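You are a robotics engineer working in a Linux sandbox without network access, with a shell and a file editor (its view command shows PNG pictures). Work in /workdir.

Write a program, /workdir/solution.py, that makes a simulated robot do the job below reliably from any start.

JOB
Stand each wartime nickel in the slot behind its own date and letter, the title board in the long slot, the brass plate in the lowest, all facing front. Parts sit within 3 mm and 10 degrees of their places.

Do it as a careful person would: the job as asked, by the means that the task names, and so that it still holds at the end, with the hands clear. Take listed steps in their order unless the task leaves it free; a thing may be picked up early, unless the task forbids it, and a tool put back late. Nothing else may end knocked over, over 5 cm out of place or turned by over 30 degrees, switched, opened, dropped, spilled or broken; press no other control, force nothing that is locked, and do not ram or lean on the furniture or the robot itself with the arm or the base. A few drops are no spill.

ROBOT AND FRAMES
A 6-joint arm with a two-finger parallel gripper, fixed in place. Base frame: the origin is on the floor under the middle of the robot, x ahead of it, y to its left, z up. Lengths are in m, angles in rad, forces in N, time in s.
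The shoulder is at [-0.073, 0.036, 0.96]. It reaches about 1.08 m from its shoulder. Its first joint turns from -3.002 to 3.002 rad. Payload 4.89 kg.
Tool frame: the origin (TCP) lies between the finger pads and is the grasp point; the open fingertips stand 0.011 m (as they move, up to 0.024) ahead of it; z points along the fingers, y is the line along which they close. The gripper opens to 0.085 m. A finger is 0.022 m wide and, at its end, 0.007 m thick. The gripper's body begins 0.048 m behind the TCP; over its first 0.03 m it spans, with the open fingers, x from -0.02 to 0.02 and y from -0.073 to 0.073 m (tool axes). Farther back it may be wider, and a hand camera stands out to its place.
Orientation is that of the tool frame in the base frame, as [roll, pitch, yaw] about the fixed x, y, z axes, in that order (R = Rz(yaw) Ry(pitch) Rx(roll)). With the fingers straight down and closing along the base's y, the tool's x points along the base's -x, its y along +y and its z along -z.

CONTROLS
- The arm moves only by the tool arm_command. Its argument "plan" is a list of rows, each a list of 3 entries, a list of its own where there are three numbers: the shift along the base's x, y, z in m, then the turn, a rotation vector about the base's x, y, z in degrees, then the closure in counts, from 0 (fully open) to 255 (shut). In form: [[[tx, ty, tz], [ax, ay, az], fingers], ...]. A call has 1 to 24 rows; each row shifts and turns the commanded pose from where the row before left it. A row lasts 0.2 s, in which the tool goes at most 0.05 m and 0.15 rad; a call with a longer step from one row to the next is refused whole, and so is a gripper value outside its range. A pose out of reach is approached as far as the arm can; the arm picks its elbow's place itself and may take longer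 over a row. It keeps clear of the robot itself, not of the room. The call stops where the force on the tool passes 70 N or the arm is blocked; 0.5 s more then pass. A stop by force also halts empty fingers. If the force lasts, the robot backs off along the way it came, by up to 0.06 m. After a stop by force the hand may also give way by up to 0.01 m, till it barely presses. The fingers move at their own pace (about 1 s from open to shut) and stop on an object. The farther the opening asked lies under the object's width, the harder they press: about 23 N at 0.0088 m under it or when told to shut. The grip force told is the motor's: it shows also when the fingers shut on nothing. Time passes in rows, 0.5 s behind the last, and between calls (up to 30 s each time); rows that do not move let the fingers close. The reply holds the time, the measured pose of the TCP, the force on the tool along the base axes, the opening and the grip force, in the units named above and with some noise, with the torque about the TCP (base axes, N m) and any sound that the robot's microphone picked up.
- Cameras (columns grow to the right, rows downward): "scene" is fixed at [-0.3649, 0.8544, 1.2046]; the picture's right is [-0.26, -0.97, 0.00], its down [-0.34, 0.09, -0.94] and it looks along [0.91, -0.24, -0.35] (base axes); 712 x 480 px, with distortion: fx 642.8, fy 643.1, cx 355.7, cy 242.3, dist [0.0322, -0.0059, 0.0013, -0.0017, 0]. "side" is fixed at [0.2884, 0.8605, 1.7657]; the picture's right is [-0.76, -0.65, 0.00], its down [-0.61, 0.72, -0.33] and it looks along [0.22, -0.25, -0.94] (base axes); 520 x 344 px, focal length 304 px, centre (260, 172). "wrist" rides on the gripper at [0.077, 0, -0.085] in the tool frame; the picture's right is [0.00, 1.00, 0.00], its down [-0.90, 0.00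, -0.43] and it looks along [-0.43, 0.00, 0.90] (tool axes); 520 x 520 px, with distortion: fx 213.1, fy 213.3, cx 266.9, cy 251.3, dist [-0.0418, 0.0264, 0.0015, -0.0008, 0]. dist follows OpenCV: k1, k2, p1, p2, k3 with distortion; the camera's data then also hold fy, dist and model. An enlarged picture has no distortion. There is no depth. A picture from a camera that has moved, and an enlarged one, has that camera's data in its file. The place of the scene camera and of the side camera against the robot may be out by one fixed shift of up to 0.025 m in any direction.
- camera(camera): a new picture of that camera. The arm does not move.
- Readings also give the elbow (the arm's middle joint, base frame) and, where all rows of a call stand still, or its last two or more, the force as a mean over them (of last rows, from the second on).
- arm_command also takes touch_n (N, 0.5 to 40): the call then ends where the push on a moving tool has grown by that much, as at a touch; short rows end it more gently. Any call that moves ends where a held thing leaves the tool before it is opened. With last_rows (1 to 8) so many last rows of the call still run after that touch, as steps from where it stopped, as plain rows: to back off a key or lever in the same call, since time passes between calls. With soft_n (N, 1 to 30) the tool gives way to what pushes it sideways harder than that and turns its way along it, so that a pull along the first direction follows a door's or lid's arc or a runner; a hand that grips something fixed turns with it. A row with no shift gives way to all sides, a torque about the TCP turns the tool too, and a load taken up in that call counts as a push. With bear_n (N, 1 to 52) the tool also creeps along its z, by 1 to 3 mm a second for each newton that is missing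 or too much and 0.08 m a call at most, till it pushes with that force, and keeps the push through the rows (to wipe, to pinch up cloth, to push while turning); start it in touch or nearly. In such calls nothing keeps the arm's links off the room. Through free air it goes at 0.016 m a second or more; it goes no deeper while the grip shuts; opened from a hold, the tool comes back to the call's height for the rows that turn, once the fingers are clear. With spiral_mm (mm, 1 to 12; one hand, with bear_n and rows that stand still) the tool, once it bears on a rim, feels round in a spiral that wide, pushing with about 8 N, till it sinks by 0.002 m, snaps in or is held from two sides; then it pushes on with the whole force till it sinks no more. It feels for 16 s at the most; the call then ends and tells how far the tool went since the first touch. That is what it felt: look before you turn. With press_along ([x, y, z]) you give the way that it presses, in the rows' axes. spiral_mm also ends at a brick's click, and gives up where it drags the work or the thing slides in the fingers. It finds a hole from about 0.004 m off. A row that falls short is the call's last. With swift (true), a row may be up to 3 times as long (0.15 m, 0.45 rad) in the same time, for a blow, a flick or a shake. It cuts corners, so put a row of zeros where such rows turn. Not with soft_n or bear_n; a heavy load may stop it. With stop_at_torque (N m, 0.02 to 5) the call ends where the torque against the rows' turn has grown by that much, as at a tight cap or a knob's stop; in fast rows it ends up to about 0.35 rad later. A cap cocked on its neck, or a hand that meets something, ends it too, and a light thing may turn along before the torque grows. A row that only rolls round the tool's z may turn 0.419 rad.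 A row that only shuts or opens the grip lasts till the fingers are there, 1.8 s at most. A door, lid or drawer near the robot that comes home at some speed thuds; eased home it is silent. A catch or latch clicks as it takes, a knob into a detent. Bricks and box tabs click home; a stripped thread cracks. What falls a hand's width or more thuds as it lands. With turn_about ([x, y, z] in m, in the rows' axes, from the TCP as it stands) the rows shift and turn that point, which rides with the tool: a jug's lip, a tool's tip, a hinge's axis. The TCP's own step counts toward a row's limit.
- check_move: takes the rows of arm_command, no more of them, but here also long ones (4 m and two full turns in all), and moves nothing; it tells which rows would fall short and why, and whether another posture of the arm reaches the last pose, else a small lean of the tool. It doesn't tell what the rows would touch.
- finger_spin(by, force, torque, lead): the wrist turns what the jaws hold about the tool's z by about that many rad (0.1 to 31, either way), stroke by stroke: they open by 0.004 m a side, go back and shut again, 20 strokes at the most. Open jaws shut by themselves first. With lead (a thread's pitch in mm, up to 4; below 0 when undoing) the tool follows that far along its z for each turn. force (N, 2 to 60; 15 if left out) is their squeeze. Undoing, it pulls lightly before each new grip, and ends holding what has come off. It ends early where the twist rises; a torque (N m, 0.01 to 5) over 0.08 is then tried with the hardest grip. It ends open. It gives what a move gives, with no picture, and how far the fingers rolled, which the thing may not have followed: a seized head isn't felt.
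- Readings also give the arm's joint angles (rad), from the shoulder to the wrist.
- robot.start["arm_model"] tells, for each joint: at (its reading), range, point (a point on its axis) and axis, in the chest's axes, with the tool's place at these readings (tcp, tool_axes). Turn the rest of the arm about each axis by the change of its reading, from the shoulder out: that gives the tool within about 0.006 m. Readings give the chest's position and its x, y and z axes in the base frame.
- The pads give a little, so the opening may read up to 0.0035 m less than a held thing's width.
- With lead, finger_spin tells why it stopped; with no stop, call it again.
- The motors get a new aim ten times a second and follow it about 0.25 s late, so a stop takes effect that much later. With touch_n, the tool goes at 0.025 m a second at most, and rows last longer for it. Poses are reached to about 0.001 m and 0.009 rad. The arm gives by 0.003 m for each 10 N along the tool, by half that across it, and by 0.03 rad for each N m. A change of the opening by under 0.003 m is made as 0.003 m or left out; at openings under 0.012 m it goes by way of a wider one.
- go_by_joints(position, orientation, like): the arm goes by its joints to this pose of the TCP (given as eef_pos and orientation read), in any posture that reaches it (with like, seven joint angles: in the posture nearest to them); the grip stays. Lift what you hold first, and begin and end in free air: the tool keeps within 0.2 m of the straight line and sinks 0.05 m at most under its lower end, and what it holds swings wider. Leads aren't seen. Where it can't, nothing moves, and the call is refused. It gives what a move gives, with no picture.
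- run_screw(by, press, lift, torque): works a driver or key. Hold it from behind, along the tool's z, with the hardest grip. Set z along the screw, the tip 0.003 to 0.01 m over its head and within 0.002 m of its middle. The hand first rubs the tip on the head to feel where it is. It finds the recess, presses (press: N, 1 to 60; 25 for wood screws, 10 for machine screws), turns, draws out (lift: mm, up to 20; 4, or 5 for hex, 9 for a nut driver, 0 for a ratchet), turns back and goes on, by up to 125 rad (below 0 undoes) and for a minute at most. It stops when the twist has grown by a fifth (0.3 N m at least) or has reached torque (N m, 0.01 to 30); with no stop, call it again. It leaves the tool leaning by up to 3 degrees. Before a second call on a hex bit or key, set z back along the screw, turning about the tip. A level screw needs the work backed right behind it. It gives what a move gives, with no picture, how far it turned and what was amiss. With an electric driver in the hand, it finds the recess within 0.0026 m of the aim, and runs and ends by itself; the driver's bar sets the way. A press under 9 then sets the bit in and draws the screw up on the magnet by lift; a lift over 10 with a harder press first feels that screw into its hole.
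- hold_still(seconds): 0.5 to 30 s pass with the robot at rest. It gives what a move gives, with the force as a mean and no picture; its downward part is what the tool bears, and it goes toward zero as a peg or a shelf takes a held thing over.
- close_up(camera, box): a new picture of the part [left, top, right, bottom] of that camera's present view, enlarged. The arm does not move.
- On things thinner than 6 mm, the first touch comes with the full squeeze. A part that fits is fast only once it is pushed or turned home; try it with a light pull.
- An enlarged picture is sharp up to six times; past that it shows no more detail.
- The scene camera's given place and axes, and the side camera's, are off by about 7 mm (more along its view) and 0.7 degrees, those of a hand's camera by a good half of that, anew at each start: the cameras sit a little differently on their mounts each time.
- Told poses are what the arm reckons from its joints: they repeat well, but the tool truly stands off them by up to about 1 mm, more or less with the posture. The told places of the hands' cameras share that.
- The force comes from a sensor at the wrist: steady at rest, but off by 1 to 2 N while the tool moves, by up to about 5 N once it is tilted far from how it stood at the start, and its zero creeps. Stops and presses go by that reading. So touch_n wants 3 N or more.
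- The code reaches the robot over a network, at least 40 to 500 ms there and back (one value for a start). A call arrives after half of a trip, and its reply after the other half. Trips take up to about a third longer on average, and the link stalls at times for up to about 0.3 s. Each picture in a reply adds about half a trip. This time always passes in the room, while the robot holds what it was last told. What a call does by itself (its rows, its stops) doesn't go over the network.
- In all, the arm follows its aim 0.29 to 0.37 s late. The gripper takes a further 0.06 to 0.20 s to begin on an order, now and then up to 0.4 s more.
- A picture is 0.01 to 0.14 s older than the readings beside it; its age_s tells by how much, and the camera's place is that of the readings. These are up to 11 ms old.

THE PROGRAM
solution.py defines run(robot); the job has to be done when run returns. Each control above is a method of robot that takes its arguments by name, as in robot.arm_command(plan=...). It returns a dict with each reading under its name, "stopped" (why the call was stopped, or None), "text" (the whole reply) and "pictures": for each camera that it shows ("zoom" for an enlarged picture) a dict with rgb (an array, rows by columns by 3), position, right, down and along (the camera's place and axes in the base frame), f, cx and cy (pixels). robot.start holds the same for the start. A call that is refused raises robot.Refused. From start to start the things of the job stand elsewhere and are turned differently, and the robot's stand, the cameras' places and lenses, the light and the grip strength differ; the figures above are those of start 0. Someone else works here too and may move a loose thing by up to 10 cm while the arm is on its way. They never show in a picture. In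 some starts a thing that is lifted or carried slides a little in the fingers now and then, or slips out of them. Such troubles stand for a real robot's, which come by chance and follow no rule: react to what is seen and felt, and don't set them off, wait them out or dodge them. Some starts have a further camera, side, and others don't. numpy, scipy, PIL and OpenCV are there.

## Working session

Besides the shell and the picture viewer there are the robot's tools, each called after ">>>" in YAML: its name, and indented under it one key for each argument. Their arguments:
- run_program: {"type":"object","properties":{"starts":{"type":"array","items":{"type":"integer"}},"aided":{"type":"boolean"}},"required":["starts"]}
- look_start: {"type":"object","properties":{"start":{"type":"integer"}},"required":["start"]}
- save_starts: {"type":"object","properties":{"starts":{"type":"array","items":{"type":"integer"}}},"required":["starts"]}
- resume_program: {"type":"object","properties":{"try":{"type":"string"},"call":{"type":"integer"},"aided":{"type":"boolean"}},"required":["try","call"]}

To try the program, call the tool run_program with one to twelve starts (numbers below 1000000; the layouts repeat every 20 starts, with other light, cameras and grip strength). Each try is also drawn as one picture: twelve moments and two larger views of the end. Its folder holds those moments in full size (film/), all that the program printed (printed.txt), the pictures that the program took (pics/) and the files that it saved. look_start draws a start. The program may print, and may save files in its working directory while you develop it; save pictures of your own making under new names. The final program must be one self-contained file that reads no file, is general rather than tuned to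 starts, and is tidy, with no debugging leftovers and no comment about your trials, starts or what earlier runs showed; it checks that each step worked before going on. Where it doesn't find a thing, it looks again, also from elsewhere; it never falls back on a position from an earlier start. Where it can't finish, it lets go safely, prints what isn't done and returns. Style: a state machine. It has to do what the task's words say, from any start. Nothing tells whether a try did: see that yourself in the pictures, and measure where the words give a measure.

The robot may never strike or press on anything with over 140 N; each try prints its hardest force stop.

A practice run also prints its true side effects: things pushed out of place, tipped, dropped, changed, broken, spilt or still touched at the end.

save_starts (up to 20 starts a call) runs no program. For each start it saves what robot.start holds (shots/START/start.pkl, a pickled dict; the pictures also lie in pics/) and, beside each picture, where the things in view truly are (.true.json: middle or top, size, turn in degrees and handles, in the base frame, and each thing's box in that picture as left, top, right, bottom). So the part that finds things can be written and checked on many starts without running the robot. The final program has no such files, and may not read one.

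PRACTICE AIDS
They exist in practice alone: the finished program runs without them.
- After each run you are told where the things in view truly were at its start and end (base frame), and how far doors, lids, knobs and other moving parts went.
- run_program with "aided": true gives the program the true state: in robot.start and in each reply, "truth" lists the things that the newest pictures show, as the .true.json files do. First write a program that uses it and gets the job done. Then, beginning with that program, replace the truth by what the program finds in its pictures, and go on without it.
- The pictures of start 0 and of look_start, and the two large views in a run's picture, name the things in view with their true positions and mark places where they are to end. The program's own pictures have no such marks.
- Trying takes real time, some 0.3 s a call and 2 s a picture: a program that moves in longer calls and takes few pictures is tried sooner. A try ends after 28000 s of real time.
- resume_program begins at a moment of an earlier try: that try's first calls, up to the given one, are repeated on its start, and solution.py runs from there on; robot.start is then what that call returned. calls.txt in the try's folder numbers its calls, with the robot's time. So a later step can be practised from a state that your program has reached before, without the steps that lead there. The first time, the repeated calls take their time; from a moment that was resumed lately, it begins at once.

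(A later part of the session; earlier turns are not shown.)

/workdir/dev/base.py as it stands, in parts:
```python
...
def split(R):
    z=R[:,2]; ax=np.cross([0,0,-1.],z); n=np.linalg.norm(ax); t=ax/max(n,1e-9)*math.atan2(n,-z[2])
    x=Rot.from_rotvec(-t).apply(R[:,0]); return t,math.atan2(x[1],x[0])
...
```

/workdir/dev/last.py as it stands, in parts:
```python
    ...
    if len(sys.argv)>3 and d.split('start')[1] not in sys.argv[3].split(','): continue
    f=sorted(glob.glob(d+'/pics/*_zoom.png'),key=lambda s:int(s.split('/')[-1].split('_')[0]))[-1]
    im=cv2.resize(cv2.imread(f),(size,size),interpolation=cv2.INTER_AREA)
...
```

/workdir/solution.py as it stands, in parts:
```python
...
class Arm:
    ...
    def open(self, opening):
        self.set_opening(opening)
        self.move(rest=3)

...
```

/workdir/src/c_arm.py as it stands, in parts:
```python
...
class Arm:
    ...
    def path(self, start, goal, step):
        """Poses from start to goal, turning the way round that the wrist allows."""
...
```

View /workdir/m.png

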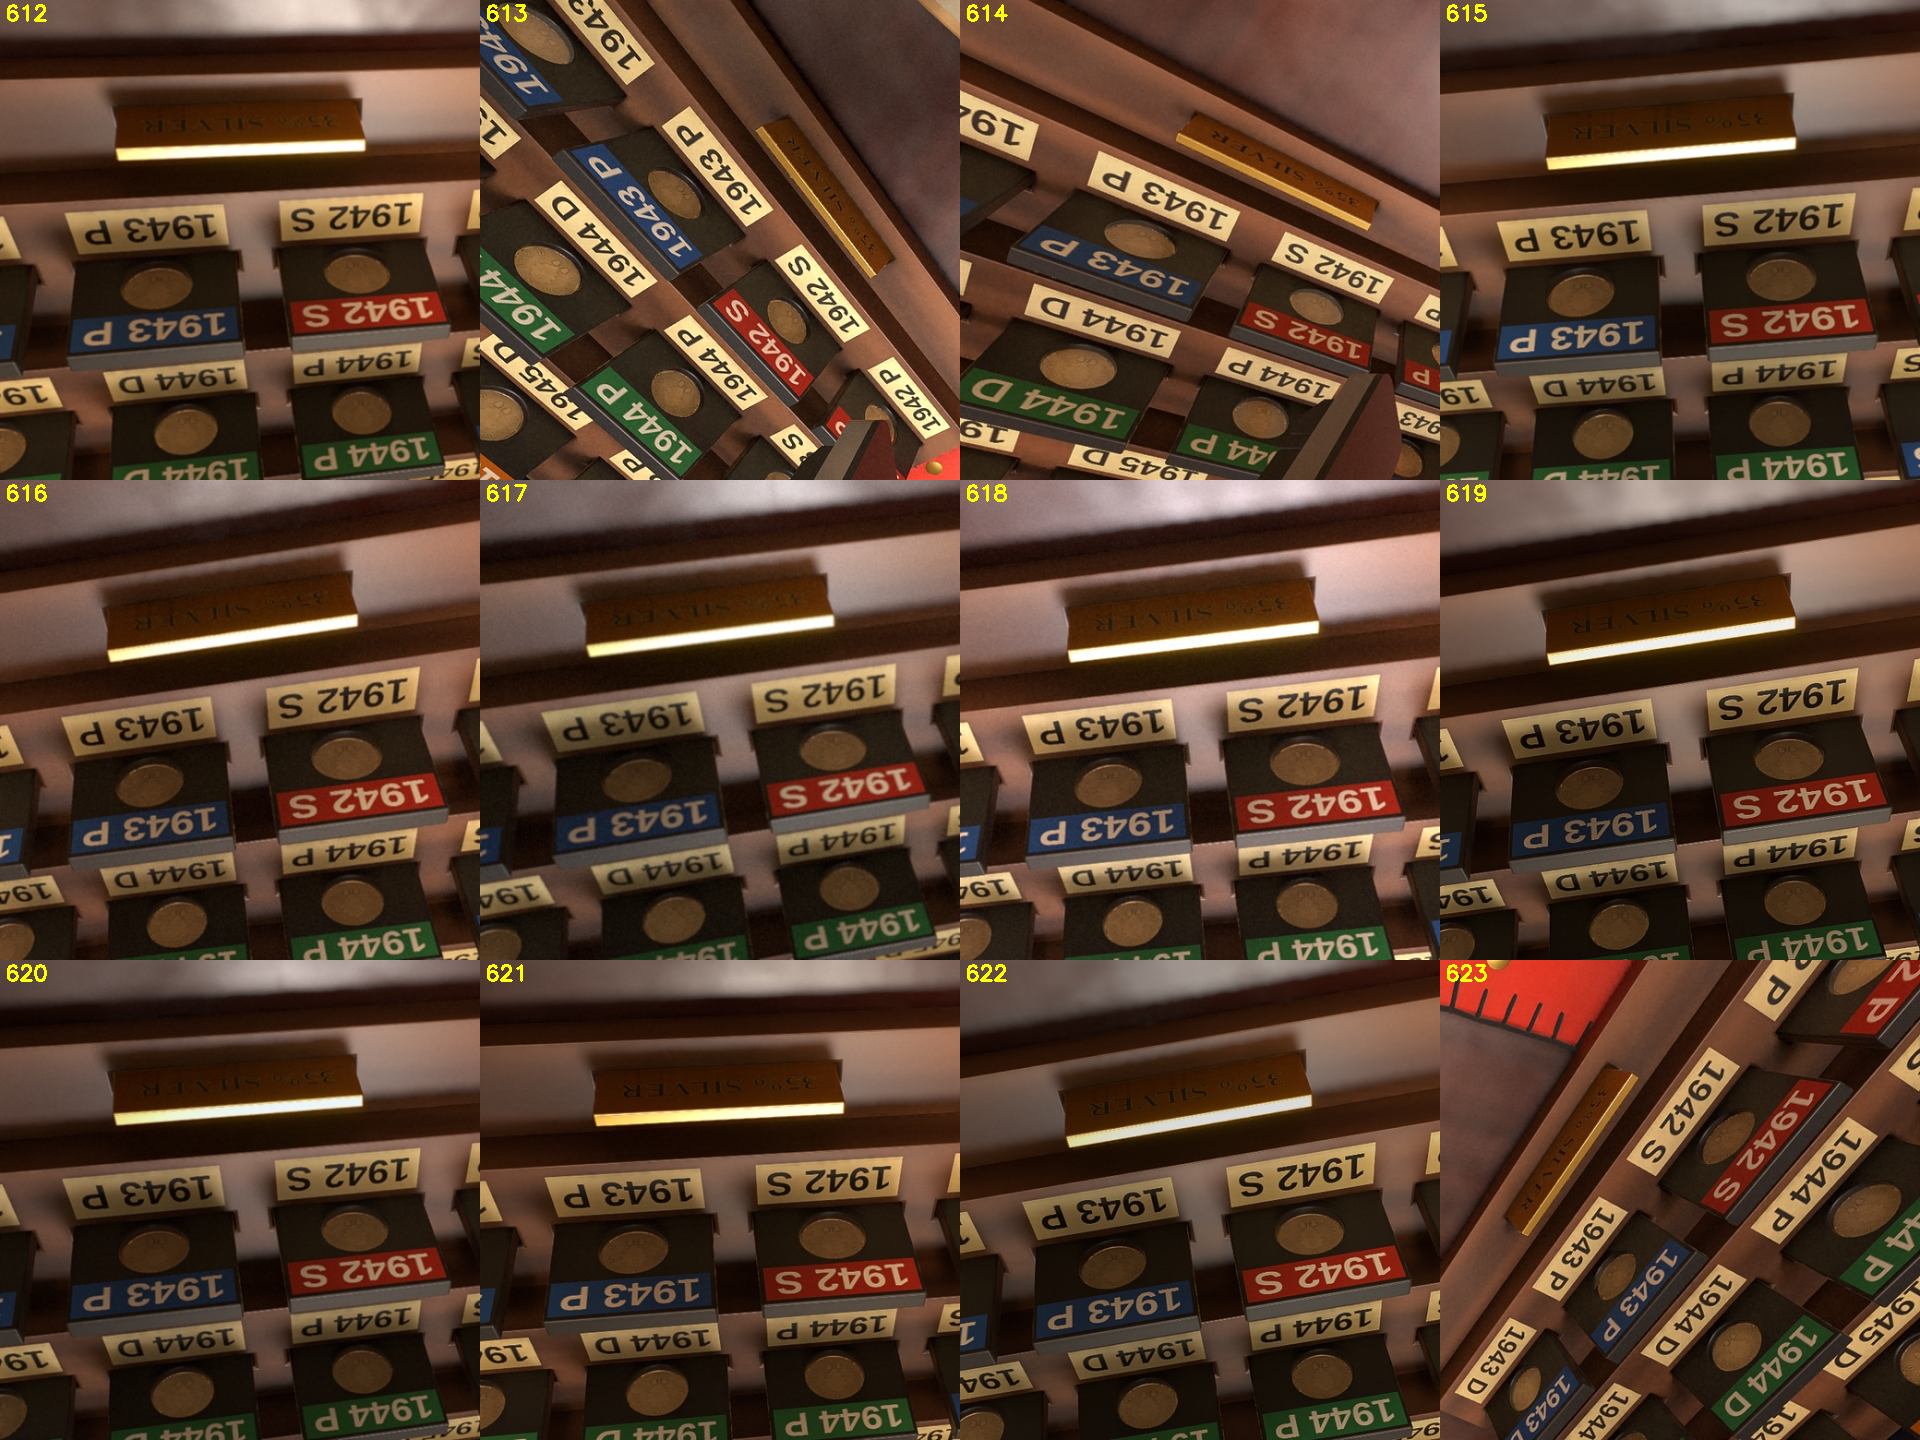

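```bash
cd /workdir && sed -n 1530,1993p solution.py
```

```text
    def view_from(self, place, points, like=None):
        self.cross_to(self.eye.vantage(place, points, self.arm.aim if like is None else like))
        return self.eye.look(points)

    def view_of_face(self, frame, kind, also=(), side=0.0):
        """A view of a part that stands at the frame, and of some more points."""
        outline = np.vstack([carry(frame, corners(kind.size + [0.03, 0.02, 0.01])), *also])
        offset = (turn(UP * side) @ frame)[:3, 1] * -0.115 + UP * 0.185
        return self.view_from(frame[:3, 3] + offset * (1.35 if kind is TITLE else 1), outline)

    def scan_views(self):
        """Wide views of the table about where the stand was or the fixed camera looks.

        Close views of what looks like slots follow: in a bright light only those show the labels.
        """
        scene, stand = self.robot.start["pictures"]["scene"], self.room.stand
        aim = scene["position"] + scene["along"] * 1.15 if stand is None else stand[:3, 3]
        hints = []
        for side in (0, 1, 2, -1, -2):
            angle = bearing(aim - self.arm.base) + (side + self.chance.normal(0, 0.2)) * 22 * DEG
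            spot = self.arm.base * [1, 1, 0] + heading(angle) * 0.76 + UP * self.room.table
            view = self.view_from(spot - 0.1 * heading(angle) + 0.42 * UP,
                                  carry(upright(spot, angle), corners([0.45, 0.5, 0])),
                                  tool_pose(spot, angle + math.pi))
            yield view
            hints += stand_guesses(view, self.room.table, True)
        for _, hint in sorted(hints, key=lambda hint: -hint[0])[:6]:
            place = self.chance.normal([0, -0.06, 0.28], [0.06, 0.04, 0.01])
            yield self.view_from(carry(hint, place), carry(hint, STAND_OUTLINE))

    def resight_stand(self, toward=(0, 0, 0)):
        """Looks at the stand from its front, or else for it. Gives the view, or None.

        A held part then hangs low over the top step, whence a fall would do the least harm.
        """
        for retry in range(3):
            stand = self.room.stand
            place = np.array(toward) * [0.5, 0.15, 0] + [0, -0.037, 0.265 + 0.045 * retry]
            like = tool_pose(stand[:3, 3], bearing(-stand[:, 1]))
            view = self.view_from(carry(stand, place), carry(stand, STAND_OUTLINE), like)
            if self.room.note_stand(view, True):
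                if distance(stand, self.room.stand) < 15 * MM:
                    return view
            elif not any(self.room.note_stand(wide, True) for wide in self.scan_views()):
                break
        return None

    # ------------------------------------------------------------ finding things

    def find_stand(self):
        self.scans += 1
        for view in self.scan_views() if self.scans <= MOST_SEARCHES else []:
            for rise in (0, 0.035, -0.035):
                found = self.room.spot_stand(view, self.room.table + rise, LOOSE)
                if found:
                    self.room.stand = found[0]
                    return self.calibrate
        return self.find_stand if self.scans < MOST_SEARCHES else self.finish

    def calibrate(self):
        """Fits the camera's mount and the stand's frame to views from several sides."""
        room, groups = self.room, []
        stances = ((0, -28), (-80, 0), (-140, 10), (0, 12), (80, -20), (140, 0))
        for yaw, tilt in stances * 2:
            middle = carry(room.stand, LABELS.mean(axis=0))
            tool = tool_pose(middle, bearing(self.arm.base - middle) + yaw * DEG)
            tool = tool @ turn([0, tilt * DEG, 0]) @ pose(-CAMERA[:3, 3] + [0.035, 0, -0.25])
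            self.cross_to(self.arm.drawn_in(tool, 10 * MM))
            view = self.eye.look(carry(room.stand, STAND_OUTLINE))
            found = room.spot_stand(view, room.stand[2, 3], LOOSE, [room.stand])
            if found:
                groups.append(found[1])
                if self.fit_mount(sum(groups, []), found[0]) > 0.9:
                    groups = groups[-1:]
                    self.fit_mount(groups[0], found[0])
            complete = len({s.lettering for group in groups for s in group}) == len(LABELS)
            if complete and len(groups) >= len(stances):
                break
        if not complete or len(groups) < 3:
            return self.find_stand
        views = [group[0].view for group in groups]
        scores = sum(np.array([date_scores(view, room.stand, label) for label in room.labels])
                     for view in views)
        dates = [DATES[k] for k in linear_sum_assignment(-scores)[1]]
        room.labels = [label_print(k, date) for k, date in enumerate(dates)]
        for label, date in zip(LABELS, dates):
            room.named[date].mouth = label + LABEL_TO_SLOT
        self.fit_mount(sight_all(views, room.stand, room.labels, 2 * MM), room.stand)
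        room.table = room.stand[2, 3]
        return self.survey

    def fit_mount(self, sightings, prior):
        """Sets the mount and the stand's frame; gives the worst view's error in pixels."""
        views = {s.view for s in sightings}
        spread = np.r_[[5 * MM] * 3, [0.6 * DEG] * 3, LOOSE]

        def misfit(change):
            for view in views:
                view.set_mount(change[:6] * spread[:6])
            frame = nudged(prior, change[6:] * spread[6:])
            return np.concatenate([s.misfit(frame) / 0.3 for s in sightings] + [change])
        change = least_squares(misfit, np.zeros(12), loss="soft_l1", f_scale=2.0).x
        misfit(change)
        self.eye.mount = change[:6] * spread[:6]
        self.room.stand = nudged(prior, change[6:] * spread[6:])
        return max(np.median([np.abs(s.misfit(self.room.stand)).mean()
                              for s in sightings if s.view is view]) for view in views)

    def survey_spots(self):
        """Frames to look at from the front: beside the stand, and around the parts found there."""
        room, seen = self.room, []
        middle = bearing(room.stand[:3, 3] - self.arm.base)
        foot = self.arm.base * [1, 1, 0] + UP * (room.table + 0.04)

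        def novelty(frame):
            return min([1 / (1 + distance(frame, room.stand))] + [distance(frame, s) for s in seen])
        for radius, side in ((0.77, 25), (0.84, 38), (0.66, 32), (0.84, 14), (0.76, 45)):
            for angle in middle + (np.array([side, -side]) + self.chance.normal(0, 1.5, 2)) * DEG:
                yield upright(foot + heading(angle) * radius, angle - math.pi / 2)
            for _ in range(2):
                found = [p.pose for p in room.parts if p.pose is not None and not p.moved]
                if found:
                    seen.append(max(found, key=novelty))
                    yield seen[-1]

    def survey(self):
        """Looks over the trays until each part that has not been handled yet is found."""
        def missing():
            return [part for part in self.room.parts if part.pose is None and not part.moved]
        for spot in self.survey_spots():
            if not missing():
                break
            outward = self.arm.outward(spot[:3, 3])
            like = tool_pose(spot[:3, 3], bearing(-outward), np.cross(outward, UP) * 0.5)
            area = carry(spot, corners([0.32, 0.27, 0]))
            self.room.note_standing(self.view_from(carry(spot, [0, -0.23, 0.26]), area, like))
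        for part in missing():
            part.searches += 1
        return self.choose

    def search(self):
        """Looks for a part where it may have come to lie, from several sides."""
        part, room = self.part, self.room
        part.mislay()
        part.searches += 1
        for spot in room.landing_spots(part, self.chance.uniform(0, math.tau)):
            found = self.locate(part, spot)
            if found and np.linalg.norm((found[0][:3, 3] - spot)[:2]) > 0.07:
                found = self.locate(part, np.array([*found[0][:2, 3], spot[2]]))
            if found:
                self.fresh = room.note_part(part, *found)
                break
        return self.choose

    def locate(self, part, spot):
        """The part's frame near that spot and the views that show its lettering; or None."""
        axes = upright(spot, bearing(spot - self.arm.base))
        area = carry(axes, corners([0.2, 0.2, 0.04]) * (1.35 if part.kind is TITLE else 1))
        places = carry(axes, AROUND + self.chance.normal(0, 8 * MM, AROUND.shape))
        views = [self.view_from(place, area) for place in places]
        found = self.room.spot_part(views, part, spot)
        if found and not found[1] and abs(found[0][2, 1]) < 0.5:
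            return orient(views + [self.view_of_face(found[0], part.kind)], part, found[0])
        return found

    # ------------------------------------------------------------ choosing

    def plan(self, part, last=False):
        """The next move for a part as (cost, grasp, target), now or once all others are placed."""
        room, planner = self.room, self.planners[part.kind]
        others = room.others(part, seated=last)
        obstacles = room.fixtures() + others
        if self.in_hand is not None:
            take = np.where([grasp is self.grasp for grasp in planner.grasps], 0, np.inf)
        else:
            take = planner.stance(part.pose, obstacles, True,
                                  [grasp not in part.barred for grasp in planner.grasps],
                                  LEAST_ROOM.take(part.cramped, mode="clip"))
        targets = [room.seat_of(part)]
        cost, grasp, first = planner.first_move(take, targets, obstacles)
        if cost > REGRASP_COST + 7:
            targets += room.stopovers(part, others, self.arm.base)
            cost, grasp, first = planner.first_move(take, targets, obstacles)
        return cost, grasp, targets[first]

    def urgency(self, part, cost):
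        """How much harder the part would be to place later on. Front rows go first."""
        if part.berth is not None:
            return math.inf
        return min(self.plan(part, last=True)[0], 50) - cost - 10 * part.mouth[1]

    def choose(self):
        room = self.room
        todo = [part for part in room.parts if not part.placed
                and part.attempts < MOST_ATTEMPTS and part.searches < MOST_SEARCHES]
        if not todo:
            return self.finish if self.inspected else self.inspect
        for self.part in todo:
            if self.part.pose is None:
                return self.survey if self.part.last is None else self.search
            if self.part.leans and self.part.attempts < MOST_ATTEMPTS / 2:
                return self.straighten
        free = [p for p in todo if not room.covered(p, room.seat_of(p), room.others(p))]
        clear = [p for p in free if not room.covered(p, p.pose, room.others(p))]
        for group, kind in itertools.product((clear, free), KINDS):
            costs = {part: self.plan(part)[0] for part in group if part.kind is kind}
            ready = [part for part, cost in costs.items() if cost < math.inf]
            if ready:
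                self.part = max(ready, key=lambda p: len(ready) > 1 and self.urgency(p, costs[p]))
                return self.sight_part
        self.part = min(todo, key=lambda part: part.attempts)
        self.part.attempts += 3
        self.part.cramped += 1
        self.part.barred.clear()
        return self.search

    # ------------------------------------------------------------ one part

    def sight_part(self):
        part, room = self.part, self.room
        if part is self.fresh:
            return self.take
        if part.moved:
            return self.search if part.berth is None else self.verify
        for side in (0, 30 * DEG):
            if room.note_resting(self.view_of_face(part.rest, part.kind, side=side), part):
                return self.take
        part.attempts += 1
        for other in room.parts:
            if not other.moved:
                other.mislay()
        return self.survey

    def close_on(self, frame, planner):
        """Shuts the fingers round the part at that frame. Tells whether it is held."""
        arm, grasp = self.arm, self.grasp
        frame = planner.leant(frame, grasp)
        entry, *onward = planner.way_in(frame, grasp)
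        before = entry @ self.part.kind.standoff
        tip = [0, 0, fingertip(grasp.width)]
        self.fresh, self.inspected = None, False
        arm.set_opening(grasp.wide)
        if not self.come_down_on(before):
            return False
        arm.settle(before, tip)
        if arm.move(shifted(arm.aim, (entry - before)[:3, 3]), step=4 * MM, rest=1, touch=TOUCH):
            arm.settle(entry, tip)
        if distance(arm.tool, entry) < 2.5 * MM:
            if onward:
                trim = (arm.aim - entry)[:3, 3]
                arm.move(*(shifted(tool, trim) for tool in onward), step=2 * MM)
            if arm.grip(grasp.width):
                self.source, self.in_hand = arm.tool, inverse(grasp.tool)
                self.in_hand[[0, 2], 3] = (inverse(arm.tool) @ frame)[[0, 2], 3]
                return True
        arm.open(grasp.wide)
        arm.move(arm.aim @ inverse(entry) @ before, step=0.01)
        return False

    def take(self):
        part = self.part
        part.attempts += 1
        cost, self.grasp, _ = self.plan(part)
        if cost == math.inf:
            self.fresh = None
            return self.choose
        if not self.close_on(part.pose, self.planners[part.kind]):
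            part.barred.append(self.grasp)
            return self.sight_part
        part.mislay()
        part.moved, part.cramped, self.misses = True, 0, 0
        return self.lift

    def straighten(self):
        """Pinches the top of a part that leans in its slot, which sets it upright."""
        part, room = self.part, self.room
        part.attempts += 3
        part.leans = False
        planner = Planner(self.arm, part.kind, pinches_of(part.kind))
        self.target = room.seat_of(part)
        costs = planner.stance(self.target, room.fixtures() + room.others(part), True)
        self.grasp = planner.grasps[costs.argmin()]
        if costs.min() < math.inf and self.close_on(self.target, planner):
            return self.release
        return self.choose

    def lift(self):
        self.arm.move(shifted(self.arm.aim, UP * (self.part.kind.rest_height + 5 * MM)),
                      step=6 * MM, rest=0)
        return self.sight_slot

    def sight_slot(self):
        """Sights the stand with the part in hand, and settles on the slot to put it in."""
        cost, _, self.target = self.plan(self.part)
        if cost < math.inf and self.room.in_stand(self.target):
            stand = self.room.stand
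            if not self.resight_stand(carry(inverse(stand), self.target[:3, 3])):
                return self.put_back
            self.target = self.room.stand @ inverse(stand) @ self.target
            if distance(stand, self.room.stand) > 3 * MM:
                cost, _, self.target = self.plan(self.part)
        if cost == math.inf:
            return self.put_back
        return self.insert if self.room.in_stand(self.target) else self.lay_down

    def goal(self, along=0, across=0, twist=0):
        """The tool's pose with the part at its target, or so far off it."""
        frame = self.planners[self.part.kind].leant(self.target, self.grasp)
        frame[:3, :3] = turn(UP * twist * DEG)[:3, :3] @ frame[:3, :3]
        shift = np.median(self.leads, axis=0) + [along * MM, across * MM]
        return shifted(frame @ inverse(self.in_hand), self.room.stand[:3, :2] @ shift)

    def push(self, goal, force, soft=True):
        """Lowers the part on the goal and presses. Gives by how much it stays too high."""
        arm, depth = self.arm, self.part.kind.slot_depth
        middle = carry(goal, self.in_hand[:3, 3])
        foot = carry(inverse(goal), middle - UP * self.part.kind.height(self.target) / 2)
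        arm.settle(shifted(goal, UP * (arm.aim - goal)[2, 3]), foot)
        arm.move(shifted(arm.aim, UP * ((goal - arm.aim)[2, 3] + depth + 3 * MM)),
                 step=3 * MM, rest=0, touch=TOUCH)
        arm.press(force, soft)
        return (arm.tool - goal)[2, 3]

    def draw_out(self, goal, height):
        """Lifts the part until it is that high over the goal, and goes there."""
        over = shifted(goal, UP * height)
        risen = shifted(self.arm.aim, UP * (over - self.arm.aim)[2, 3])
        self.arm.move(risen, risen, over, step=6 * MM)

    def note_lead(self):
        """Remembers how far aside of its goal the slot has taken the tool."""
        led = (self.arm.tool - self.goal())[:3, 3] @ self.room.stand[:3, :2]
        self.leads.append(np.median(self.leads, axis=0) + led)

    def insert(self):
        """A part that has slid down in the fingers is in the slot although the tool stays high."""
        depth, goal = self.part.kind.slot_depth, self.goal()
        arrived = self.come_down_on(shifted(goal, UP * (depth + HOVER)))
        gap = self.push(goal, self.grasp.force) if arrived else (self.arm.tool - goal)[2, 3]
        if abs(gap) < 1.5 * MM:
            self.note_lead()
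        if -4 * MM < gap < (6 if self.part.kind is HOLDER else 3) * MM:
            return self.release
        self.misses += 1
        self.draw_out(goal, max(gap, 0) + depth + 8 * MM)
        if self.misses == 1:
            return self.sight_slot
        return self.feel_about if 0 < gap < depth + 2 * HOVER else self.put_back

    def feel_about(self):
        """Sets a part straight on the wood before the slot, then finds the slot by touch."""
        depth, force = self.part.kind.slot_depth, self.grasp.force
        self.draw_out(self.goal(0, -7), (self.arm.aim - self.goal())[2, 3])
        rim = self.push(self.goal(0, -7), 1.6 * force, soft=False)
        if rim < 0.32 * depth:
            return self.release
        feels = FEELS_BY_FACES if self.grasp.by_faces else FEELS_BY_EDGES
        for share, feel in itertools.product((0.68, 0.45), feels):
            self.draw_out(self.goal(*feel), rim + 8 * MM)
            if rim - self.push(self.goal(*feel), force) > share * depth:
                self.note_lead()
                return self.release
        self.draw_out(self.goal(), rim + 8 * MM)
        return self.put_back

    def twist_free(self):
        """Works the open fingers off a part that has jammed between them."""
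        arm, start = self.arm, self.arm.tool
        for twist in (8, -8, 0, 13, -13, 0):
            if arm.opening < arm.widest + 0.25 * MM:
                break
            arm.press(6, soft=False)
            twisted = start @ turn(self.grasp.tool[1, :3] * twist * DEG)
            arm.move(pose(arm.aim[:3, 3], twisted[:3, :3]))

    def let_go(self):
        """Eases off slowly, lest the stand should rock; then opens and draws back."""
        arm = self.arm
        arm.move(arm.tool, step=1.2 * MM, rest=1)
        self.in_hand = None
        arm.open(self.grasp.narrow)
        if self.grasp.tight:
            self.twist_free()
        arm.move(arm.aim @ self.part.kind.standoff, step=0.012, rest=0)

    def release(self):
        self.part.pose, self.part.berth = self.target, inverse(self.room.stand) @ self.target
        self.part.barred.clear()
        self.let_go()
        return self.verify

    def set_down(self, goal, height):
        if self.come_down_on(shifted(goal, UP * height)):
            self.arm.press(4)
        self.part.last = self.arm.tool @ self.in_hand
        self.let_go()
        return self.search

    def lay_down(self):
        """Leaves the held part on a tray, to be taken anew."""
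        self.part.barred.clear()
        return self.set_down(self.goal(), 4 * MM)

    def put_back(self):
        """Sets the held part down where it was taken from."""
        self.part.barred.append(self.grasp)
        self.part.attempts += 2
        return self.set_down(self.source, self.part.kind.rest_height + HOVER)

    def verify(self):
        """Checks that the part stands down in the slot, and which way round."""
        part, room, views = self.part, self.room, []
        for side in (0, 60 * DEG, -60 * DEG):
            labels = carry(room.stand, LABELS)
            nearest = labels[np.argsort(np.linalg.norm(labels - part.pose[:3, 3], axis=1))[:4]]
            also = (nearest[:, None] + corners([0.05, 0.05, 0])).reshape(-1, 3)
            views.append(self.view_of_face(part.pose, part.kind, also, side))
            stand_seen = room.note_stand(views[-1], False)
            found = room.note_slotted(views, part)
            part = found or part
            if found and (part.placed or len(views) > 1):
                self.fresh = part
                return self.choose
            if not stand_seen:
                self.resight_stand()
        part.mislay()
        return self.choose

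    # ------------------------------------------------------------ troubles and the end

    def lose(self):
        """The part has slipped out: it is to be looked for under the hand."""
        self.part.mislay()
        self.part.read = False
        self.part.last, self.in_hand = self.arm.tool @ self.in_hand, None
        return self.choose

    def regain(self):
        """After a refused call: takes new readings and goes on from where the arm is."""
        self.arm.read(self.robot.hold_still(seconds=0.5))
        self.arm.aim = self.arm.tool
        if self.in_hand is not None:
            return self.put_back
        return self.choose if self.room.parts[0].mouth is not None else self.find_stand

    def inspect(self):
        """Checks once more that all the placed parts still stand as they should."""
        self.inspected = True
        view = self.resight_stand([0, -0.5, 0])
        for part in (part for part in self.room.parts if part.placed):
            found = view and self.room.note_slotted([view], part)
            if not (found and found.placed):
                self.part = found or part
                self.verify()
        return self.choose

    def finish(self):
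        self.arm.move(shifted(self.aloft(self.arm.aim), UP * 0.03))
        missing = [part.name for part in self.room.parts if not part.placed]
        print("Not done: " + ", ".join(missing) if missing else "All parts stand in their slots.")


def run(robot):
    Job(robot).run()
```

```bash
cd /workdir && for d in runs/057_start* runs/058_start*; do echo "$d $(wc -l < $d/calls.txt) $(tail -1 $d/calls.txt) | $(cat $d/printed.txt | tr '\n' ' ')"; done; ls dev
```

```text
runs/057_start600 548 548 1166.8 s arm_command | All parts stand in their slots. 
runs/057_start601 364 364 825.4 s arm_command | All parts stand in their slots. 
runs/057_start602 367 367 724.8 s arm_command | All parts stand in their slots. 
runs/057_start603 390 390 1043.0 s arm_command | All parts stand in their slots. 
runs/057_start604 353 353 805.6 s arm_command | All parts stand in their slots. 
runs/057_start605 357 357 712.2 s arm_command | All parts stand in their slots. 
runs/057_start606 430 430 955.0 s arm_command | All parts stand in their slots. 
runs/057_start607 360 360 724.3 s arm_command | All parts stand in their slots. 
runs/057_start608 359 359 713.9 s arm_command | All parts stand in their slots. 
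runs/057_start609 359 359 750.4 s arm_command | All parts stand in their slots. 
runs/057_start610 586 586 1273.8 s arm_command | All parts stand in their slots. 
runs/057_start611 405 405 925.0 s arm_command | All parts stand in their slots. 
runs/058_start612 423 423 1012.8 s arm_command | All parts stand in their slots. 
runs/058_start613 431 431 903.2 s arm_command | All parts stand in their slots. 
runs/058_start614 379 379 888.9 s arm_command | All parts stand in their slots. 
runs/058_start615 402 402 855.4 s arm_command | All parts stand in their slots. 
runs/058_start616 384 384 858.3 s arm_command | All parts stand in their slots. 
runs/058_start617 361 361 739.7 s arm_command | All parts stand in their slots. 
runs/058_start618 366 366 762.3 s arm_command | All parts stand in their slots. 
runs/058_start619 365 365 721.7 s arm_command | All parts stand in their slots. 
runs/058_start620 370 370 713.1 s arm_command | All parts stand in their slots. 
runs/058_start621 348 348 760.5 s arm_command | All parts stand in their slots. 
runs/058_start622 349 349 740.9 s arm_command | All parts stand in their slots. 
runs/058_start623 399 399 1009.3 s arm_command | All parts stand in their slots. 
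b1.py
b2.py
b3.py
b4.py
b5.py
b6.py
b7.py
b8.py
base.py
cmp7.py
col.py
col2.py
cover.py
cover_t.py
drops.py
ed.py
expo.py
expo2.py
faces.pkl
fallen.pkl
fallen.py
fit1.py
from_truth.py
geo.py
glyph1.py
glyph2.py
glyph3.py
heights.py
heights2.py
inhand.py
inject.py
inject2.py
inject3.py
inject4.py
inject5.py
inject6.py
instand.py
labels.pkl
last.py
lastlog.py
lay.py
laytab.py
lg.py
misread.py
mj.py
mkplate.py
mkresume.py
mkresume2.py
mktruth.py
p1.py
p2.py
p3.py
pl.py
plates.pkl
q1.py
q2.py
q3.py
q4.py
q5.py
quarter.py
r7.sh
rect1.py
rect2.py
relax.py
resume.py
search_b.pkl
search_h.pkl
search_t.pkl
seed.py
sheet.txt
sm.py
stuck.py
t1.py
t126.py
t126b.py
t2.py
t318.py
t8.py
t9.py
tl.py
tr.py
van.py
vis.py
why.py
x.py
x15.npy
```

```bash
cd /workdir && python3 - <<'E'
import glob,re
for d in sorted(glob.glob('runs/057_start*')+glob.glob('runs/058_start*')):
    L=[l.split() for l in open(d+'/calls.txt')]
    s=''.join({'arm_command':'a','close_up':'C','hold_still':'h','check_move':'k','go_by_joints':'j','camera':'c'}.get(l[3],'?') for l in L)
    print(d[-3:], re.sub(r'a{3,}',lambda m:'(%d)'%len(m.group()),s))
    print()
E
ls runs/057_start600/pics | head; ls runs/057_start600/pics | wc -l; cat runs/057_start600/pics/$(ls runs/057_start600/pics | grep json | sed -n 30p); grep -n "def read" -A32 solution.py | head -120
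```

```text
600 aCaCaCaCaCaCaCaCaCaC(9)C(11)CaC(11)C(12)CaC(10)CaCaCaC(14)C(10)CaC(15)C(12)CaC(11)C(6)CaCaCaC(9)C(8)CaC(12)C(12)CaC(11)C(10)CaC(11)C(13)CaC(7)C(12)CaC(14)C(10)CaC(11)CaCaCaCaC(8)CaCaCaCaCaCaCaC(11)C(9)CaC(7)C(9)CaCaCaCaaC(18)CaaCaCaaC(7)C(12)CaC(14)C(10)C(24)CaC(10)C(9)CaCaCa

601 aCaCaCaCaCaCaCaCaCaC(14)C(12)CaC(13)C(12)CaC(10)C(9)CaC(10)C(12)CaC(6)C(12)CaC(14)C(9)CaC(14)C(8)CaC(11)C(10)CaC(11)C(12)CaC(9)C(13)CaC(14)C(12)CaC(10)C(8)CaC(12)C(12)CaCaCa

602 aCaCaCaCaCaCaCaCaCaC(14)C(11)CaC(12)C(8)CaC(11)C(12)CaC(13)C(12)CaC(11)C(12)CaC(10)C(12)CaC(12)C(9)CaC(9)C(12)CaC(11)C(9)CaC(8)C(12)CaC(14)C(12)CaC(10)C(9)CaC(13)C(12)CaCaCaCa

603 aCaCaCaCaCaCaCaCaCaC(8)C(12)CaC(15)C(13)CaC(10)C(12)CaC(7)C(13)CaC(16)C(10)CaC(13)C(12)CaC(13)C(12)CaC(15)C(13)CaC(12)C(11)C(3)C(11)C(10)CaC(8)C(12)CaC(7)C(13)CaC(12)C(13)CaCaCaCaCaaCaaCa

604 aCaCaCaCaCaCaCaCaCaC(9)C(12)CaC(11)C(9)CaC(11)C(9)CaC(7)C(12)CaC(11)C(12)CaC(14)C(10)CaC(11)C(9)CaC(11)C(12)CaC(14)C(12)CaC(11)C(9)CaC(11)C(12)CaC(7)C(10)CaC(10)C(12)CaCaCa

605 aCaCaCaCaCaCaCaCaCaCaCaC(8)C(11)CaC(12)C(9)CaC(9)C(12)CaC(14)C(9)CaC(7)C(9)CaC(14)C(12)CaC(14)C(12)CaC(11)C(11)CaC(14)C(11)CaC(7)C(12)CaC(10)C(9)CaC(10)C(9)CaC(10)C(12)CaCaCa

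606 aCaCaCaCaCaCaCaCaCaC(15)C(11)CaC(15)C(10)CaC(12)C(10)CaC(8)C(9)C(3)C(15)C(12)CaC(12)C(13)CaC(15)C(12)CaC(12)C(13)CaC(13)C(13)C(3)C(14)C(13)C(3)C(9)C(8)CaC(11)C(6)C(34)CaCaCaCaC(11)C(10)CaCaCaCaCaCa

607 aCaCaCaCaCaCaCaCaCaC(7)C(10)CaC(10)C(12)CaC(11)C(12)CaC(14)C(12)CaC(14)C(12)CaC(9)C(12)CaC(10)C(12)CaC(6)C(12)CaC(11)C(9)CaC(10)C(10)CaC(14)C(12)CaC(11)C(10)CaC(11)C(12)CaCaCa

608 aCaCaCaCaCaCaCaCaCaCaC(10)C(9)CaC(11)C(8)CaC(7)C(12)CaC(14)C(12)CaC(11)C(12)CaC(10)C(11)CaC(13)C(9)CaC(14)C(8)CaC(7)C(12)CaC(14)C(10)CaC(10)C(12)CaC(14)C(12)CaC(9)C(9)CaCaCaCa

609 aCaCaCaCaCaCaCaCaCaCaCaC(10)C(12)CaC(7)C(11)CaC(9)C(9)CaC(7)C(12)CaC(11)C(11)CaC(14)C(12)CaC(13)C(9)CaC(10)C(11)CaC(14)C(12)CaC(10)C(11)CaC(11)C(12)CaC(6)C(13)CaC(14)C(9)CaCaCa

610 aCaCaCaCaCaCaCaCaCaCaCaC(12)C(10)CaC(11)C(12)CaC(9)C(9)CaC(15)C(13)CaC(12)C(13)CaC(11)C(10)CaC(11)C(9)CaC(9)C(11)CaC(11)C(9)CaC(15)C(13)CaC(15)C(13)CaC(11)C(13)CaCaCaCaCaCaaCaCaCaCaCaCaaCaaCaCaCaCaaCaaCaCaCaCaCaCaCaCaCaCaCaCaCaCaCaaCaCaCaCaCaCaCaCaCaCaCaCaCaCaCaCaCaCaCaCaCaCaCaaC(3)CaCaCaaCaaCaCaCaCaCaCaaCaCaCaCaCaaCaCaCaCaCaCaCaCaCaaCaaCaCaCaCaCaCaCaCaCaCaC(13)C(13)CaCaCaaCaCaCa

611 aCaCaCaCaCaCaCaCaCaCaCaC(15)C(10)C(3)C(12)C(8)CaC(16)C(10)CaC(14)C(11)C(3)C(11)C(9)CaC(11)C(12)CaC(15)C(13)C(3)C(16)C(9)CaC(12)C(12)CaC(15)C(12)CaC(15)C(11)CaC(8)C(13)CaC(11)C(13)CaaCaCaaCaCa

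612 aCaCaCaCaCaCaCaCaCaC(14)C(10)CaC(11)C(12)CaC(11)C(11)CaC(13)C(10)C(12)CaC(10)C(9)CaC(12)C(12)CaC(10)C(9)CaC(11)C(9)CaC(9)C(9)CaC(7)C(12)CaC(13)C(9)CaC(14)C(12)CaCaCaCaC(9)CaCaCaC(21)CaCaCaaC(11)C(12)CaCaCaCa

613 aCaCaCaCaCaCaCaCaCaCaCaC(15)C(12)CaC(8)C(9)CaC(11)C(12)CaC(15)C(12)CaC(13)C(9)CaC(15)C(12)CaC(15)C(12)CaC(12)C(10)C(22)CaC(9)C(9)CaC(7)C(9)CaC(12)C(10)CaC(15)C(10)C(19)CaC(13)C(10)C(10)CaCaCaCa

614 aCaCaCaCaCaCaCaCaCaC(12)C(7)C(24)CaC(11)C(12)CaC(14)C(9)CaC(8)C(8)CaC(11)C(8)CaC(11)C(9)CaC(11)C(11)CaC(12)C(12)CaC(9)C(8)CaC(15)C(12)CaC(14)C(10)CaC(12)C(12)CaC(10)C(9)CaCaCaCa

615 aCaCaCaCaCaCaCaCaCaC(12)C(12)CaC(11)C(9)CaC(14)C(12)CaC(14)C(12)CaC(9)C(12)CaC(8)C(11)CaC(14)C(12)CaC(12)C(9)CaC(11)CaCaCaCaCaCaCaC(13)C(10)CaC(14)C(12)CaC(11)C(12)CaC(14)C(13)CaC(7)C(12)CaCaCa

616 aCaCaCaCaCaCaCaCaCaC(14)C(9)CaC(9)C(12)CaC(14)C(9)CaC(11)C(10)C(27)CaC(14)C(8)CaC(11)C(12)CaC(11)C(12)CaC(14)C(8)CaC(8)C(12)CaC(10)C(12)CaC(11)C(10)CaC(12)C(12)CaC(7)C(9)CaCaCa

617 aCaCaCaCaCaCaCaCaCaCaC(14)C(9)CaC(10)C(10)CaC(7)C(12)CaC(11)C(12)CaC(11)C(9)CaC(14)C(12)CaC(11)C(11)CaC(7)C(12)CaC(14)C(12)CaC(14)C(12)CaC(10)C(8)CaC(9)C(9)CaC(12)C(8)CaCaCaCaCa

618 aCaCaCaCaCaCaCaCaCaC(7)C(12)CaC(7)C(12)CaC(14)C(9)CaC(14)C(9)CaC(11)C(10)CaC(14)C(12)CaC(10)C(9)CaC(11)C(9)CaC(12)C(12)CaC(14)C(12)CaC(14)C(12)CaC(10)C(11)CaC(12)C(12)CaCaCa

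619 aCaCaCaCaCaCaCaCaCaC(9)C(10)CaC(14)C(9)CaC(14)C(9)CaC(14)C(12)CaC(11)C(12)CaC(11)C(9)CaC(11)C(9)CaC(12)C(9)CaC(11)C(10)CaC(10)C(12)CaC(14)C(9)CaC(14)C(9)CaC(14)C(12)CaCaCa

620 aCaCaCaCaCaCaCaCaCaC(13)C(9)CaC(11)C(8)CaC(12)C(12)CaC(14)C(12)CaC(11)C(9)CaC(11)C(12)CaC(14)C(12)CaC(10)C(12)CaC(12)C(11)CaC(13)C(9)CaC(14)C(12)CaC(6)C(13)CaC(14)C(9)CaCaCa

621 aCaCaCaCaCaCaCaCaCaC(7)C(12)CaC(14)C(8)CaC(11)C(9)CaC(14)C(12)CaC(9)C(12)CaC(11)C(12)CaC(7)C(9)CaC(14)C(12)CaC(10)C(8)CaC(7)C(10)CaC(11)C(12)CaC(11)C(12)CaC(7)C(12)CaCaCa

622 aCaCaCaCaCaCaCaCaCaC(7)C(9)CaC(8)C(9)CaC(7)C(12)CaC(14)C(12)CaC(12)C(12)CaC(14)C(12)CaC(8)C(10)CaC(7)C(9)CaC(8)C(9)CaC(8)C(9)CaC(11)C(9)CaC(7)C(7)C(23)CaC(10)C(10)CaCaCa

623 aCaCaCaCaCaCaCaCaCaC(11)C(12)CaC(8)C(13)CaC(16)C(8)CaC(8)C(9)CaC(13)C(9)CaC(16)C(13)C(3)C(15)C(9)CaC(12)C(13)CaC(16)C(12)CaC(14)C(13)CaC(9)C(12)CaC(15)C(14)CaC(15)C(11)CaCaCaaCaaCa

000_scene.json
000_scene.png
000_side.json
000_side.png
000_wrist.json
000_wrist.png
003_zoom.json
003_zoom.png
005_zoom.json
005_zoom.png
178
{"position": [0.516, 0.6246, 1.0446], "right": [-0.6506, 0.7594, 0.001], "down": [0.6855, 0.5869, 0.431], "along": [0.3268, 0.2811, -0.9023], "f": 312.6, "cx": 199.2, "cy": 373.6, "age_s": 0.053}438:def reading(sightings):
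439-    """The views in which the sightings are of lettering."""
440-    return [s.view for s in sightings if s.lettering is not PLATE_EDGE]
441-
442-
443-def date_scores(view, frame, lettering):
444-    """How well the last digit and the letter printed there agree with each date."""
445-    plane, width, tone = frame @ lettering.place, lettering.size[0], lettering.tone
446-    pitch, scores = 0.4 * MM, []
447-    blur = max(0.7, 0.7 * view.pitch_at(plane[:3, 3]) / pitch)
448-    for date in DATES:
449-        pattern = Print(DATE_INK[date], width, plane, tone).picture(pitch, blur)
450-        flat, _ = view.flatten(plane, np.array(pattern.shape) + 4, pitch, tone)
451-        cuts = np.round(np.array([0.52, 0.74, 1.0]) * pattern.shape[1]).astype(int)
452-        scores.append(np.mean([likeness(flat[:, a:b + 4], pattern[:, a:b]).max()
453-                               for a, b in zip(cuts, cuts[1:])]))
454-    return np.array(scores)
455-
456-
457:def read_holder(view, frame):
458-    """The date on the holder at that frame, or None where it is in doubt."""
459-    scores = date_scores(view, frame, holder_prints(None)[0])
460-    second, best = np.sort(scores)[-2:]
461-    return DATES[scores.argmax()] if best > 0.8 and best - second > 0.025 else None
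462-
463-
464-def stand_guesses(view, level, by_slots):
465-    """Scored frames of a stand on a table at that level, from its dark slots or bright labels."""
466-    pitch = 2 * MM
467-    if by_slots:
468-        spots, pattern = LABELS + LABEL_TO_SLOT, np.pad(np.full((4, 27), -1.0), 3)
469-    else:
470-        spots, pattern = LABELS, np.pad(np.pad(np.full((4, 19), -0.4), 2) + 1, 2)
471-    pattern = cv2.GaussianBlur(np.float32(pattern), (0, 0), 0.7)
472-    middle = (np.array(pattern.shape[::-1]) - 1) / 2
473-    height = level + spots[:, 2].mean()
474-    ground = view.ground(height)
475-    guesses = []
476-    for yaw in np.arange(0, 180, 6) * DEG:
477-        local = carry(inverse(upright([0, 0, height], yaw)), ground)
478-        plane = upright([0, 0, height], yaw) @ pose((local.min(0) + local.max(0)) / 2)
479-        flat, grid = view.flatten(plane, np.ptp(local, axis=0)[1::-1] / pitch + 30, pitch, "paper")
480-        scores = likeness(flat, pattern)
481-        near = np.pad(cv2.dilate(scores, np.ones((5, 5), np.uint8)), 1)
482-        to_plane = np.linalg.inv(view.matrix @ plane[:, [0, 1, 3]] @ grid)
483-        for (_, pixel), flip in itertools.product(peaks(scores, 0.55, 8), (0, math.pi)):
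484-            point = on_plane(plane, grid, pixel + middle)
485-            spread = carry(upright([0, 0, 0], yaw + flip), spots)
486-            origins = np.array([view.on_level(point, level + z) for z in spots[:, 2]]) - spread
487-            image = view.project(origins[:, None] + spread) @ to_plane[:, :2].T + to_plane[:, 2]
488-            cells = np.round(image[..., :2] / image[..., 2:] - middle).astype(int) + 1
489-            cells = np.clip(cells, 0, np.array(near.shape[::-1]) - 1)
--
841:    def read(self, reply):
842-        self.tool = pose(reply["eef_pos"],
843-                         Rotation.from_euler("xyz", reply["orientation"]).as_matrix())
844-        self.opening = reply["grip_width"]
845-        self.load = reply["force"][2] - self.unloaded
846-        self.stopped = reply.get("stopped")
847-        if self.held_width is not None and self.opening < self.held_width - 1.5 * MM:
848-            self.held_width, self.aim = None, self.tool
849-            raise Slipped
850-
851-    def wrist_at(self, tools):
852-        """The wrist's centre, the first joint's angle, its heading and the wrist link's way."""
853-        fingers = tools[..., :3, 2]
854-        centre = tools[..., :3, 3] - self.hand * fingers
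855-        x, y = centre[..., 0] - self.base[0], centre[..., 1] - self.base[1]
856-        swing = np.arctan2(y, x) - np.arcsin(np.minimum(1, self.offset / np.hypot(x, y)))
857-        radial = np.stack([np.cos(swing), np.sin(swing), 0 * swing], axis=-1)
858-        link = UP * (fingers * radial).sum(axis=-1, keepdims=True) - radial * fingers[..., 2:]
859-        return centre, swing, radial, link / (np.linalg.norm(link, axis=-1, keepdims=True) + 1e-9)
860-
861-    def posture(self, tools):
862-        """The reach to spare, the first joint's angle and the last joint's at each tool pose."""
863-        centre, swing, radial, link = self.wrist_at(tools)
864-        joint = centre - self.wrist * link - self.base
865-        spare = self.length - np.hypot((joint * radial).sum(axis=-1), joint[..., 2])
866-        across, along = ((link * tools[..., :3, axis]).sum(axis=-1) for axis in (1, 0))
867-        return spare, swing, np.arctan2(across, -along)
868-
869-    def spare(self, tools):
870-        """The reach to spare at each tool pose; below zero where the arm cannot take it."""
871-        spare, _, roll = self.posture(tools)
872-        return np.where((np.abs(roll) < ROLL_LIMIT) & (spare < 0.5), spare, -1.0)
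873-
```

```bash
cd /workdir && sed -n 1480,1530p solution.py; grep -n "Slipped\|class .*Exception\|raise " solution.py
```

```text
    def run(self):
        state = self.find_stand
        for _ in range(MOST_STATES):
            state = self.step(state)
            if state is None:
                return
        if self.in_hand is not None:
            self.step(self.put_back)
        self.finish()

    def step(self, state):
        try:
            return state()
        except Slipped:
            return self.lose
        except self.robot.Refused:
            return self.regain

    # ------------------------------------------------------------ moving and looking

    def headroom(self, tools):
        """How far the tool must rise for the arm and its load to clear all that stands."""
        boxes = self.room.fixtures() + self.room.others()
        tops = [carry(frame, corners(size))[:, 2].max() for frame, size in boxes]
        tops += [self.room.table + STAND_SIZE[2] + part.kind.height(part.last)
                 for part in self.room.parts if part.pose is None and part.last is not None]
        points = hand_points(0.05)
        if self.in_hand is not None:
            points = np.vstack([points, carry(self.in_hand, corners(self.part.kind.size))])
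        lowest = min(carry(tools, points)[..., 2].min(),
                     self.arm.links(tools)[..., 2].min() - LINK_RADIUS)
        return max(max(self.room.table + 0.1, *tops) + 18 * MM - lowest, 0)

    def aloft(self, tool):
        return shifted(tool, UP * self.headroom(tool))

    def cross_to(self, goal, rest=2):
        """Goes up and across until the tool is over the goal, clear of all that stands."""
        start, over = self.aloft(self.arm.aim), self.aloft(goal)
        extra = UP * self.headroom(np.array(self.arm.path(start, over, 0.05)))
        route = [shifted(start, extra)] * 2 if distance(start, self.arm.aim) > 3 * MM else []
        return self.arm.move(*route, shifted(over, extra), over, rest=rest)

    def come_down_on(self, goal):
        """Goes over the goal and down to it, feeling its way. Tells whether it got there."""
        if not self.cross_to(goal):
            return False
        self.arm.tare()
        return self.arm.move(self.aloft(goal), goal, step=0.012, touch=TOUCH)

    def view_from(self, place, points, like=None):
766:class Slipped(Exception):
849:            raise Slipped
1493:        except Slipped:
```

```bash
cd /workdir && cat > dev/strip.py <<'E'
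import sys,glob,cv2,numpy as np,os
d=sys.argv[1]; out=sys.argv[2]; rs=[tuple(map(int,a.split('-'))) for a in sys.argv[3:]]
fs=[f for f in sorted(glob.glob(d+'/pics/*_zoom.png')) if any(a<=int(os.path.basename(f)[:3])<=b for a,b in rs)]
T=[]
for f in fs:
    im=cv2.imread(f); h,w=im.shape[:2]; s=320/max(h,w); im=cv2.resize(im,(int(w*s),int(h*s)),interpolation=cv2.INTER_AREA)
    t=np.zeros((320,320,3),np.uint8); t[:im.shape[0],:im.shape[1]]=im
    cv2.putText(t,os.path.basename(f)[:3],(3,18),0,0.6,(0,255,255),2); T.append(t)
while len(T)%6: T.append(np.zeros((320,320,3),np.uint8))
cv2.imwrite(out,np.vstack([np.hstack(T[i:i+6]) for i in range(0,len(T),6)]))
print(len(fs))
E
for s in 057_start600 057_start606 057_start610 058_start612 058_start615; do echo $s; ls runs/$s/pics | grep zoom.png | cut -c1-3 | tr '\n' ' '; echo; done
```

```text
057_start600
003 005 008 010 013 016 018 021 024 027 040 056 059 074 089 092 105 107 110 112 130 143 145 163 178 180 193 201 203 206 208 219 229 231 245 259 261 274 286 288 301 316 318 326 340 342 358 370 372 384 386 389 391 393 402 404 407 409 411 413 415 417 430 440 442 451 461 463 465 468 471 491 494 496 499 508 521 523 539 550 576 578 589 600 602 604 
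057_start606
003 005 008 010 013 016 018 021 024 027 048 064 066 086 099 102 117 130 132 143 154 159 177 191 193 208 223 225 242 256 259 273 288 290 305 320 324 340 355 359 370 379 381 394 401 438 440 442 444 446 459 470 472 474 476 479 481 
057_start610
002 005 008 010 013 016 018 021 024 026 029 031 048 063 065 080 096 099 111 123 125 143 159 161 176 191 194 207 219 221 234 245 248 258 271 273 286 297 299 316 331 333 350 365 367 380 394 396 398 401 403 405 408 410 412 414 416 419 422 425 427 429 431 434 438 440 442 444 446 448 450 452 454 456 458 460 462 464 466 470 472 474 476 478 480 482 484 486 488 490 492 494 496 499 501 503 505 507 509 511 513 515 518 523 525 527 530 533 535 537 539 541 543 547 549 551 553 555 558 560 562 564 566 568 570 572 575 578 581 583 585 587 589 591 593 595 597 599 601 616 630 632 635 638 640 642 
058_start612
002 005 008 011 014 017 020 023 026 029 049 063 066 081 096 099 113 127 130 145 158 173 175 187 198 201 215 229 231 243 254 256 269 280 282 293 304 306 315 328 330 345 356 358 374 387 390 392 394 396 406 408 411 413 436 438 440 443 456 470 472 474 476 
058_start615
003 005 008 010 014 017 020 023 026 029 046 063 065 080 092 095 112 127 130 147 162 164 175 190 192 202 215 217 234 248 250 264 275 277 290 292 294 296 298 301 303 305 320 332 334 350 363 365 378 392 394 410 424 426 435 448 450 453 
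```

```bash
cd /workdir && python3 dev/strip.py runs/057_start600 s600a.png 89-231 && python3 dev/strip.py runs/057_start600 s600b.png 370-604 && python3 dev/strip.py runs/057_start610 s610a.png 365-470 && python3 dev/strip.py runs/057_start610 s610b.png 560-642 && python3 dev/strip.py runs/057_start606 s606.png 379-481 && python3 dev/strip.py runs/058_start612 s612.png 356-476 && python3 dev/strip.py runs/058_start615 s615.png 275-334
```

```text
20
39
37
27
16
21
13
```

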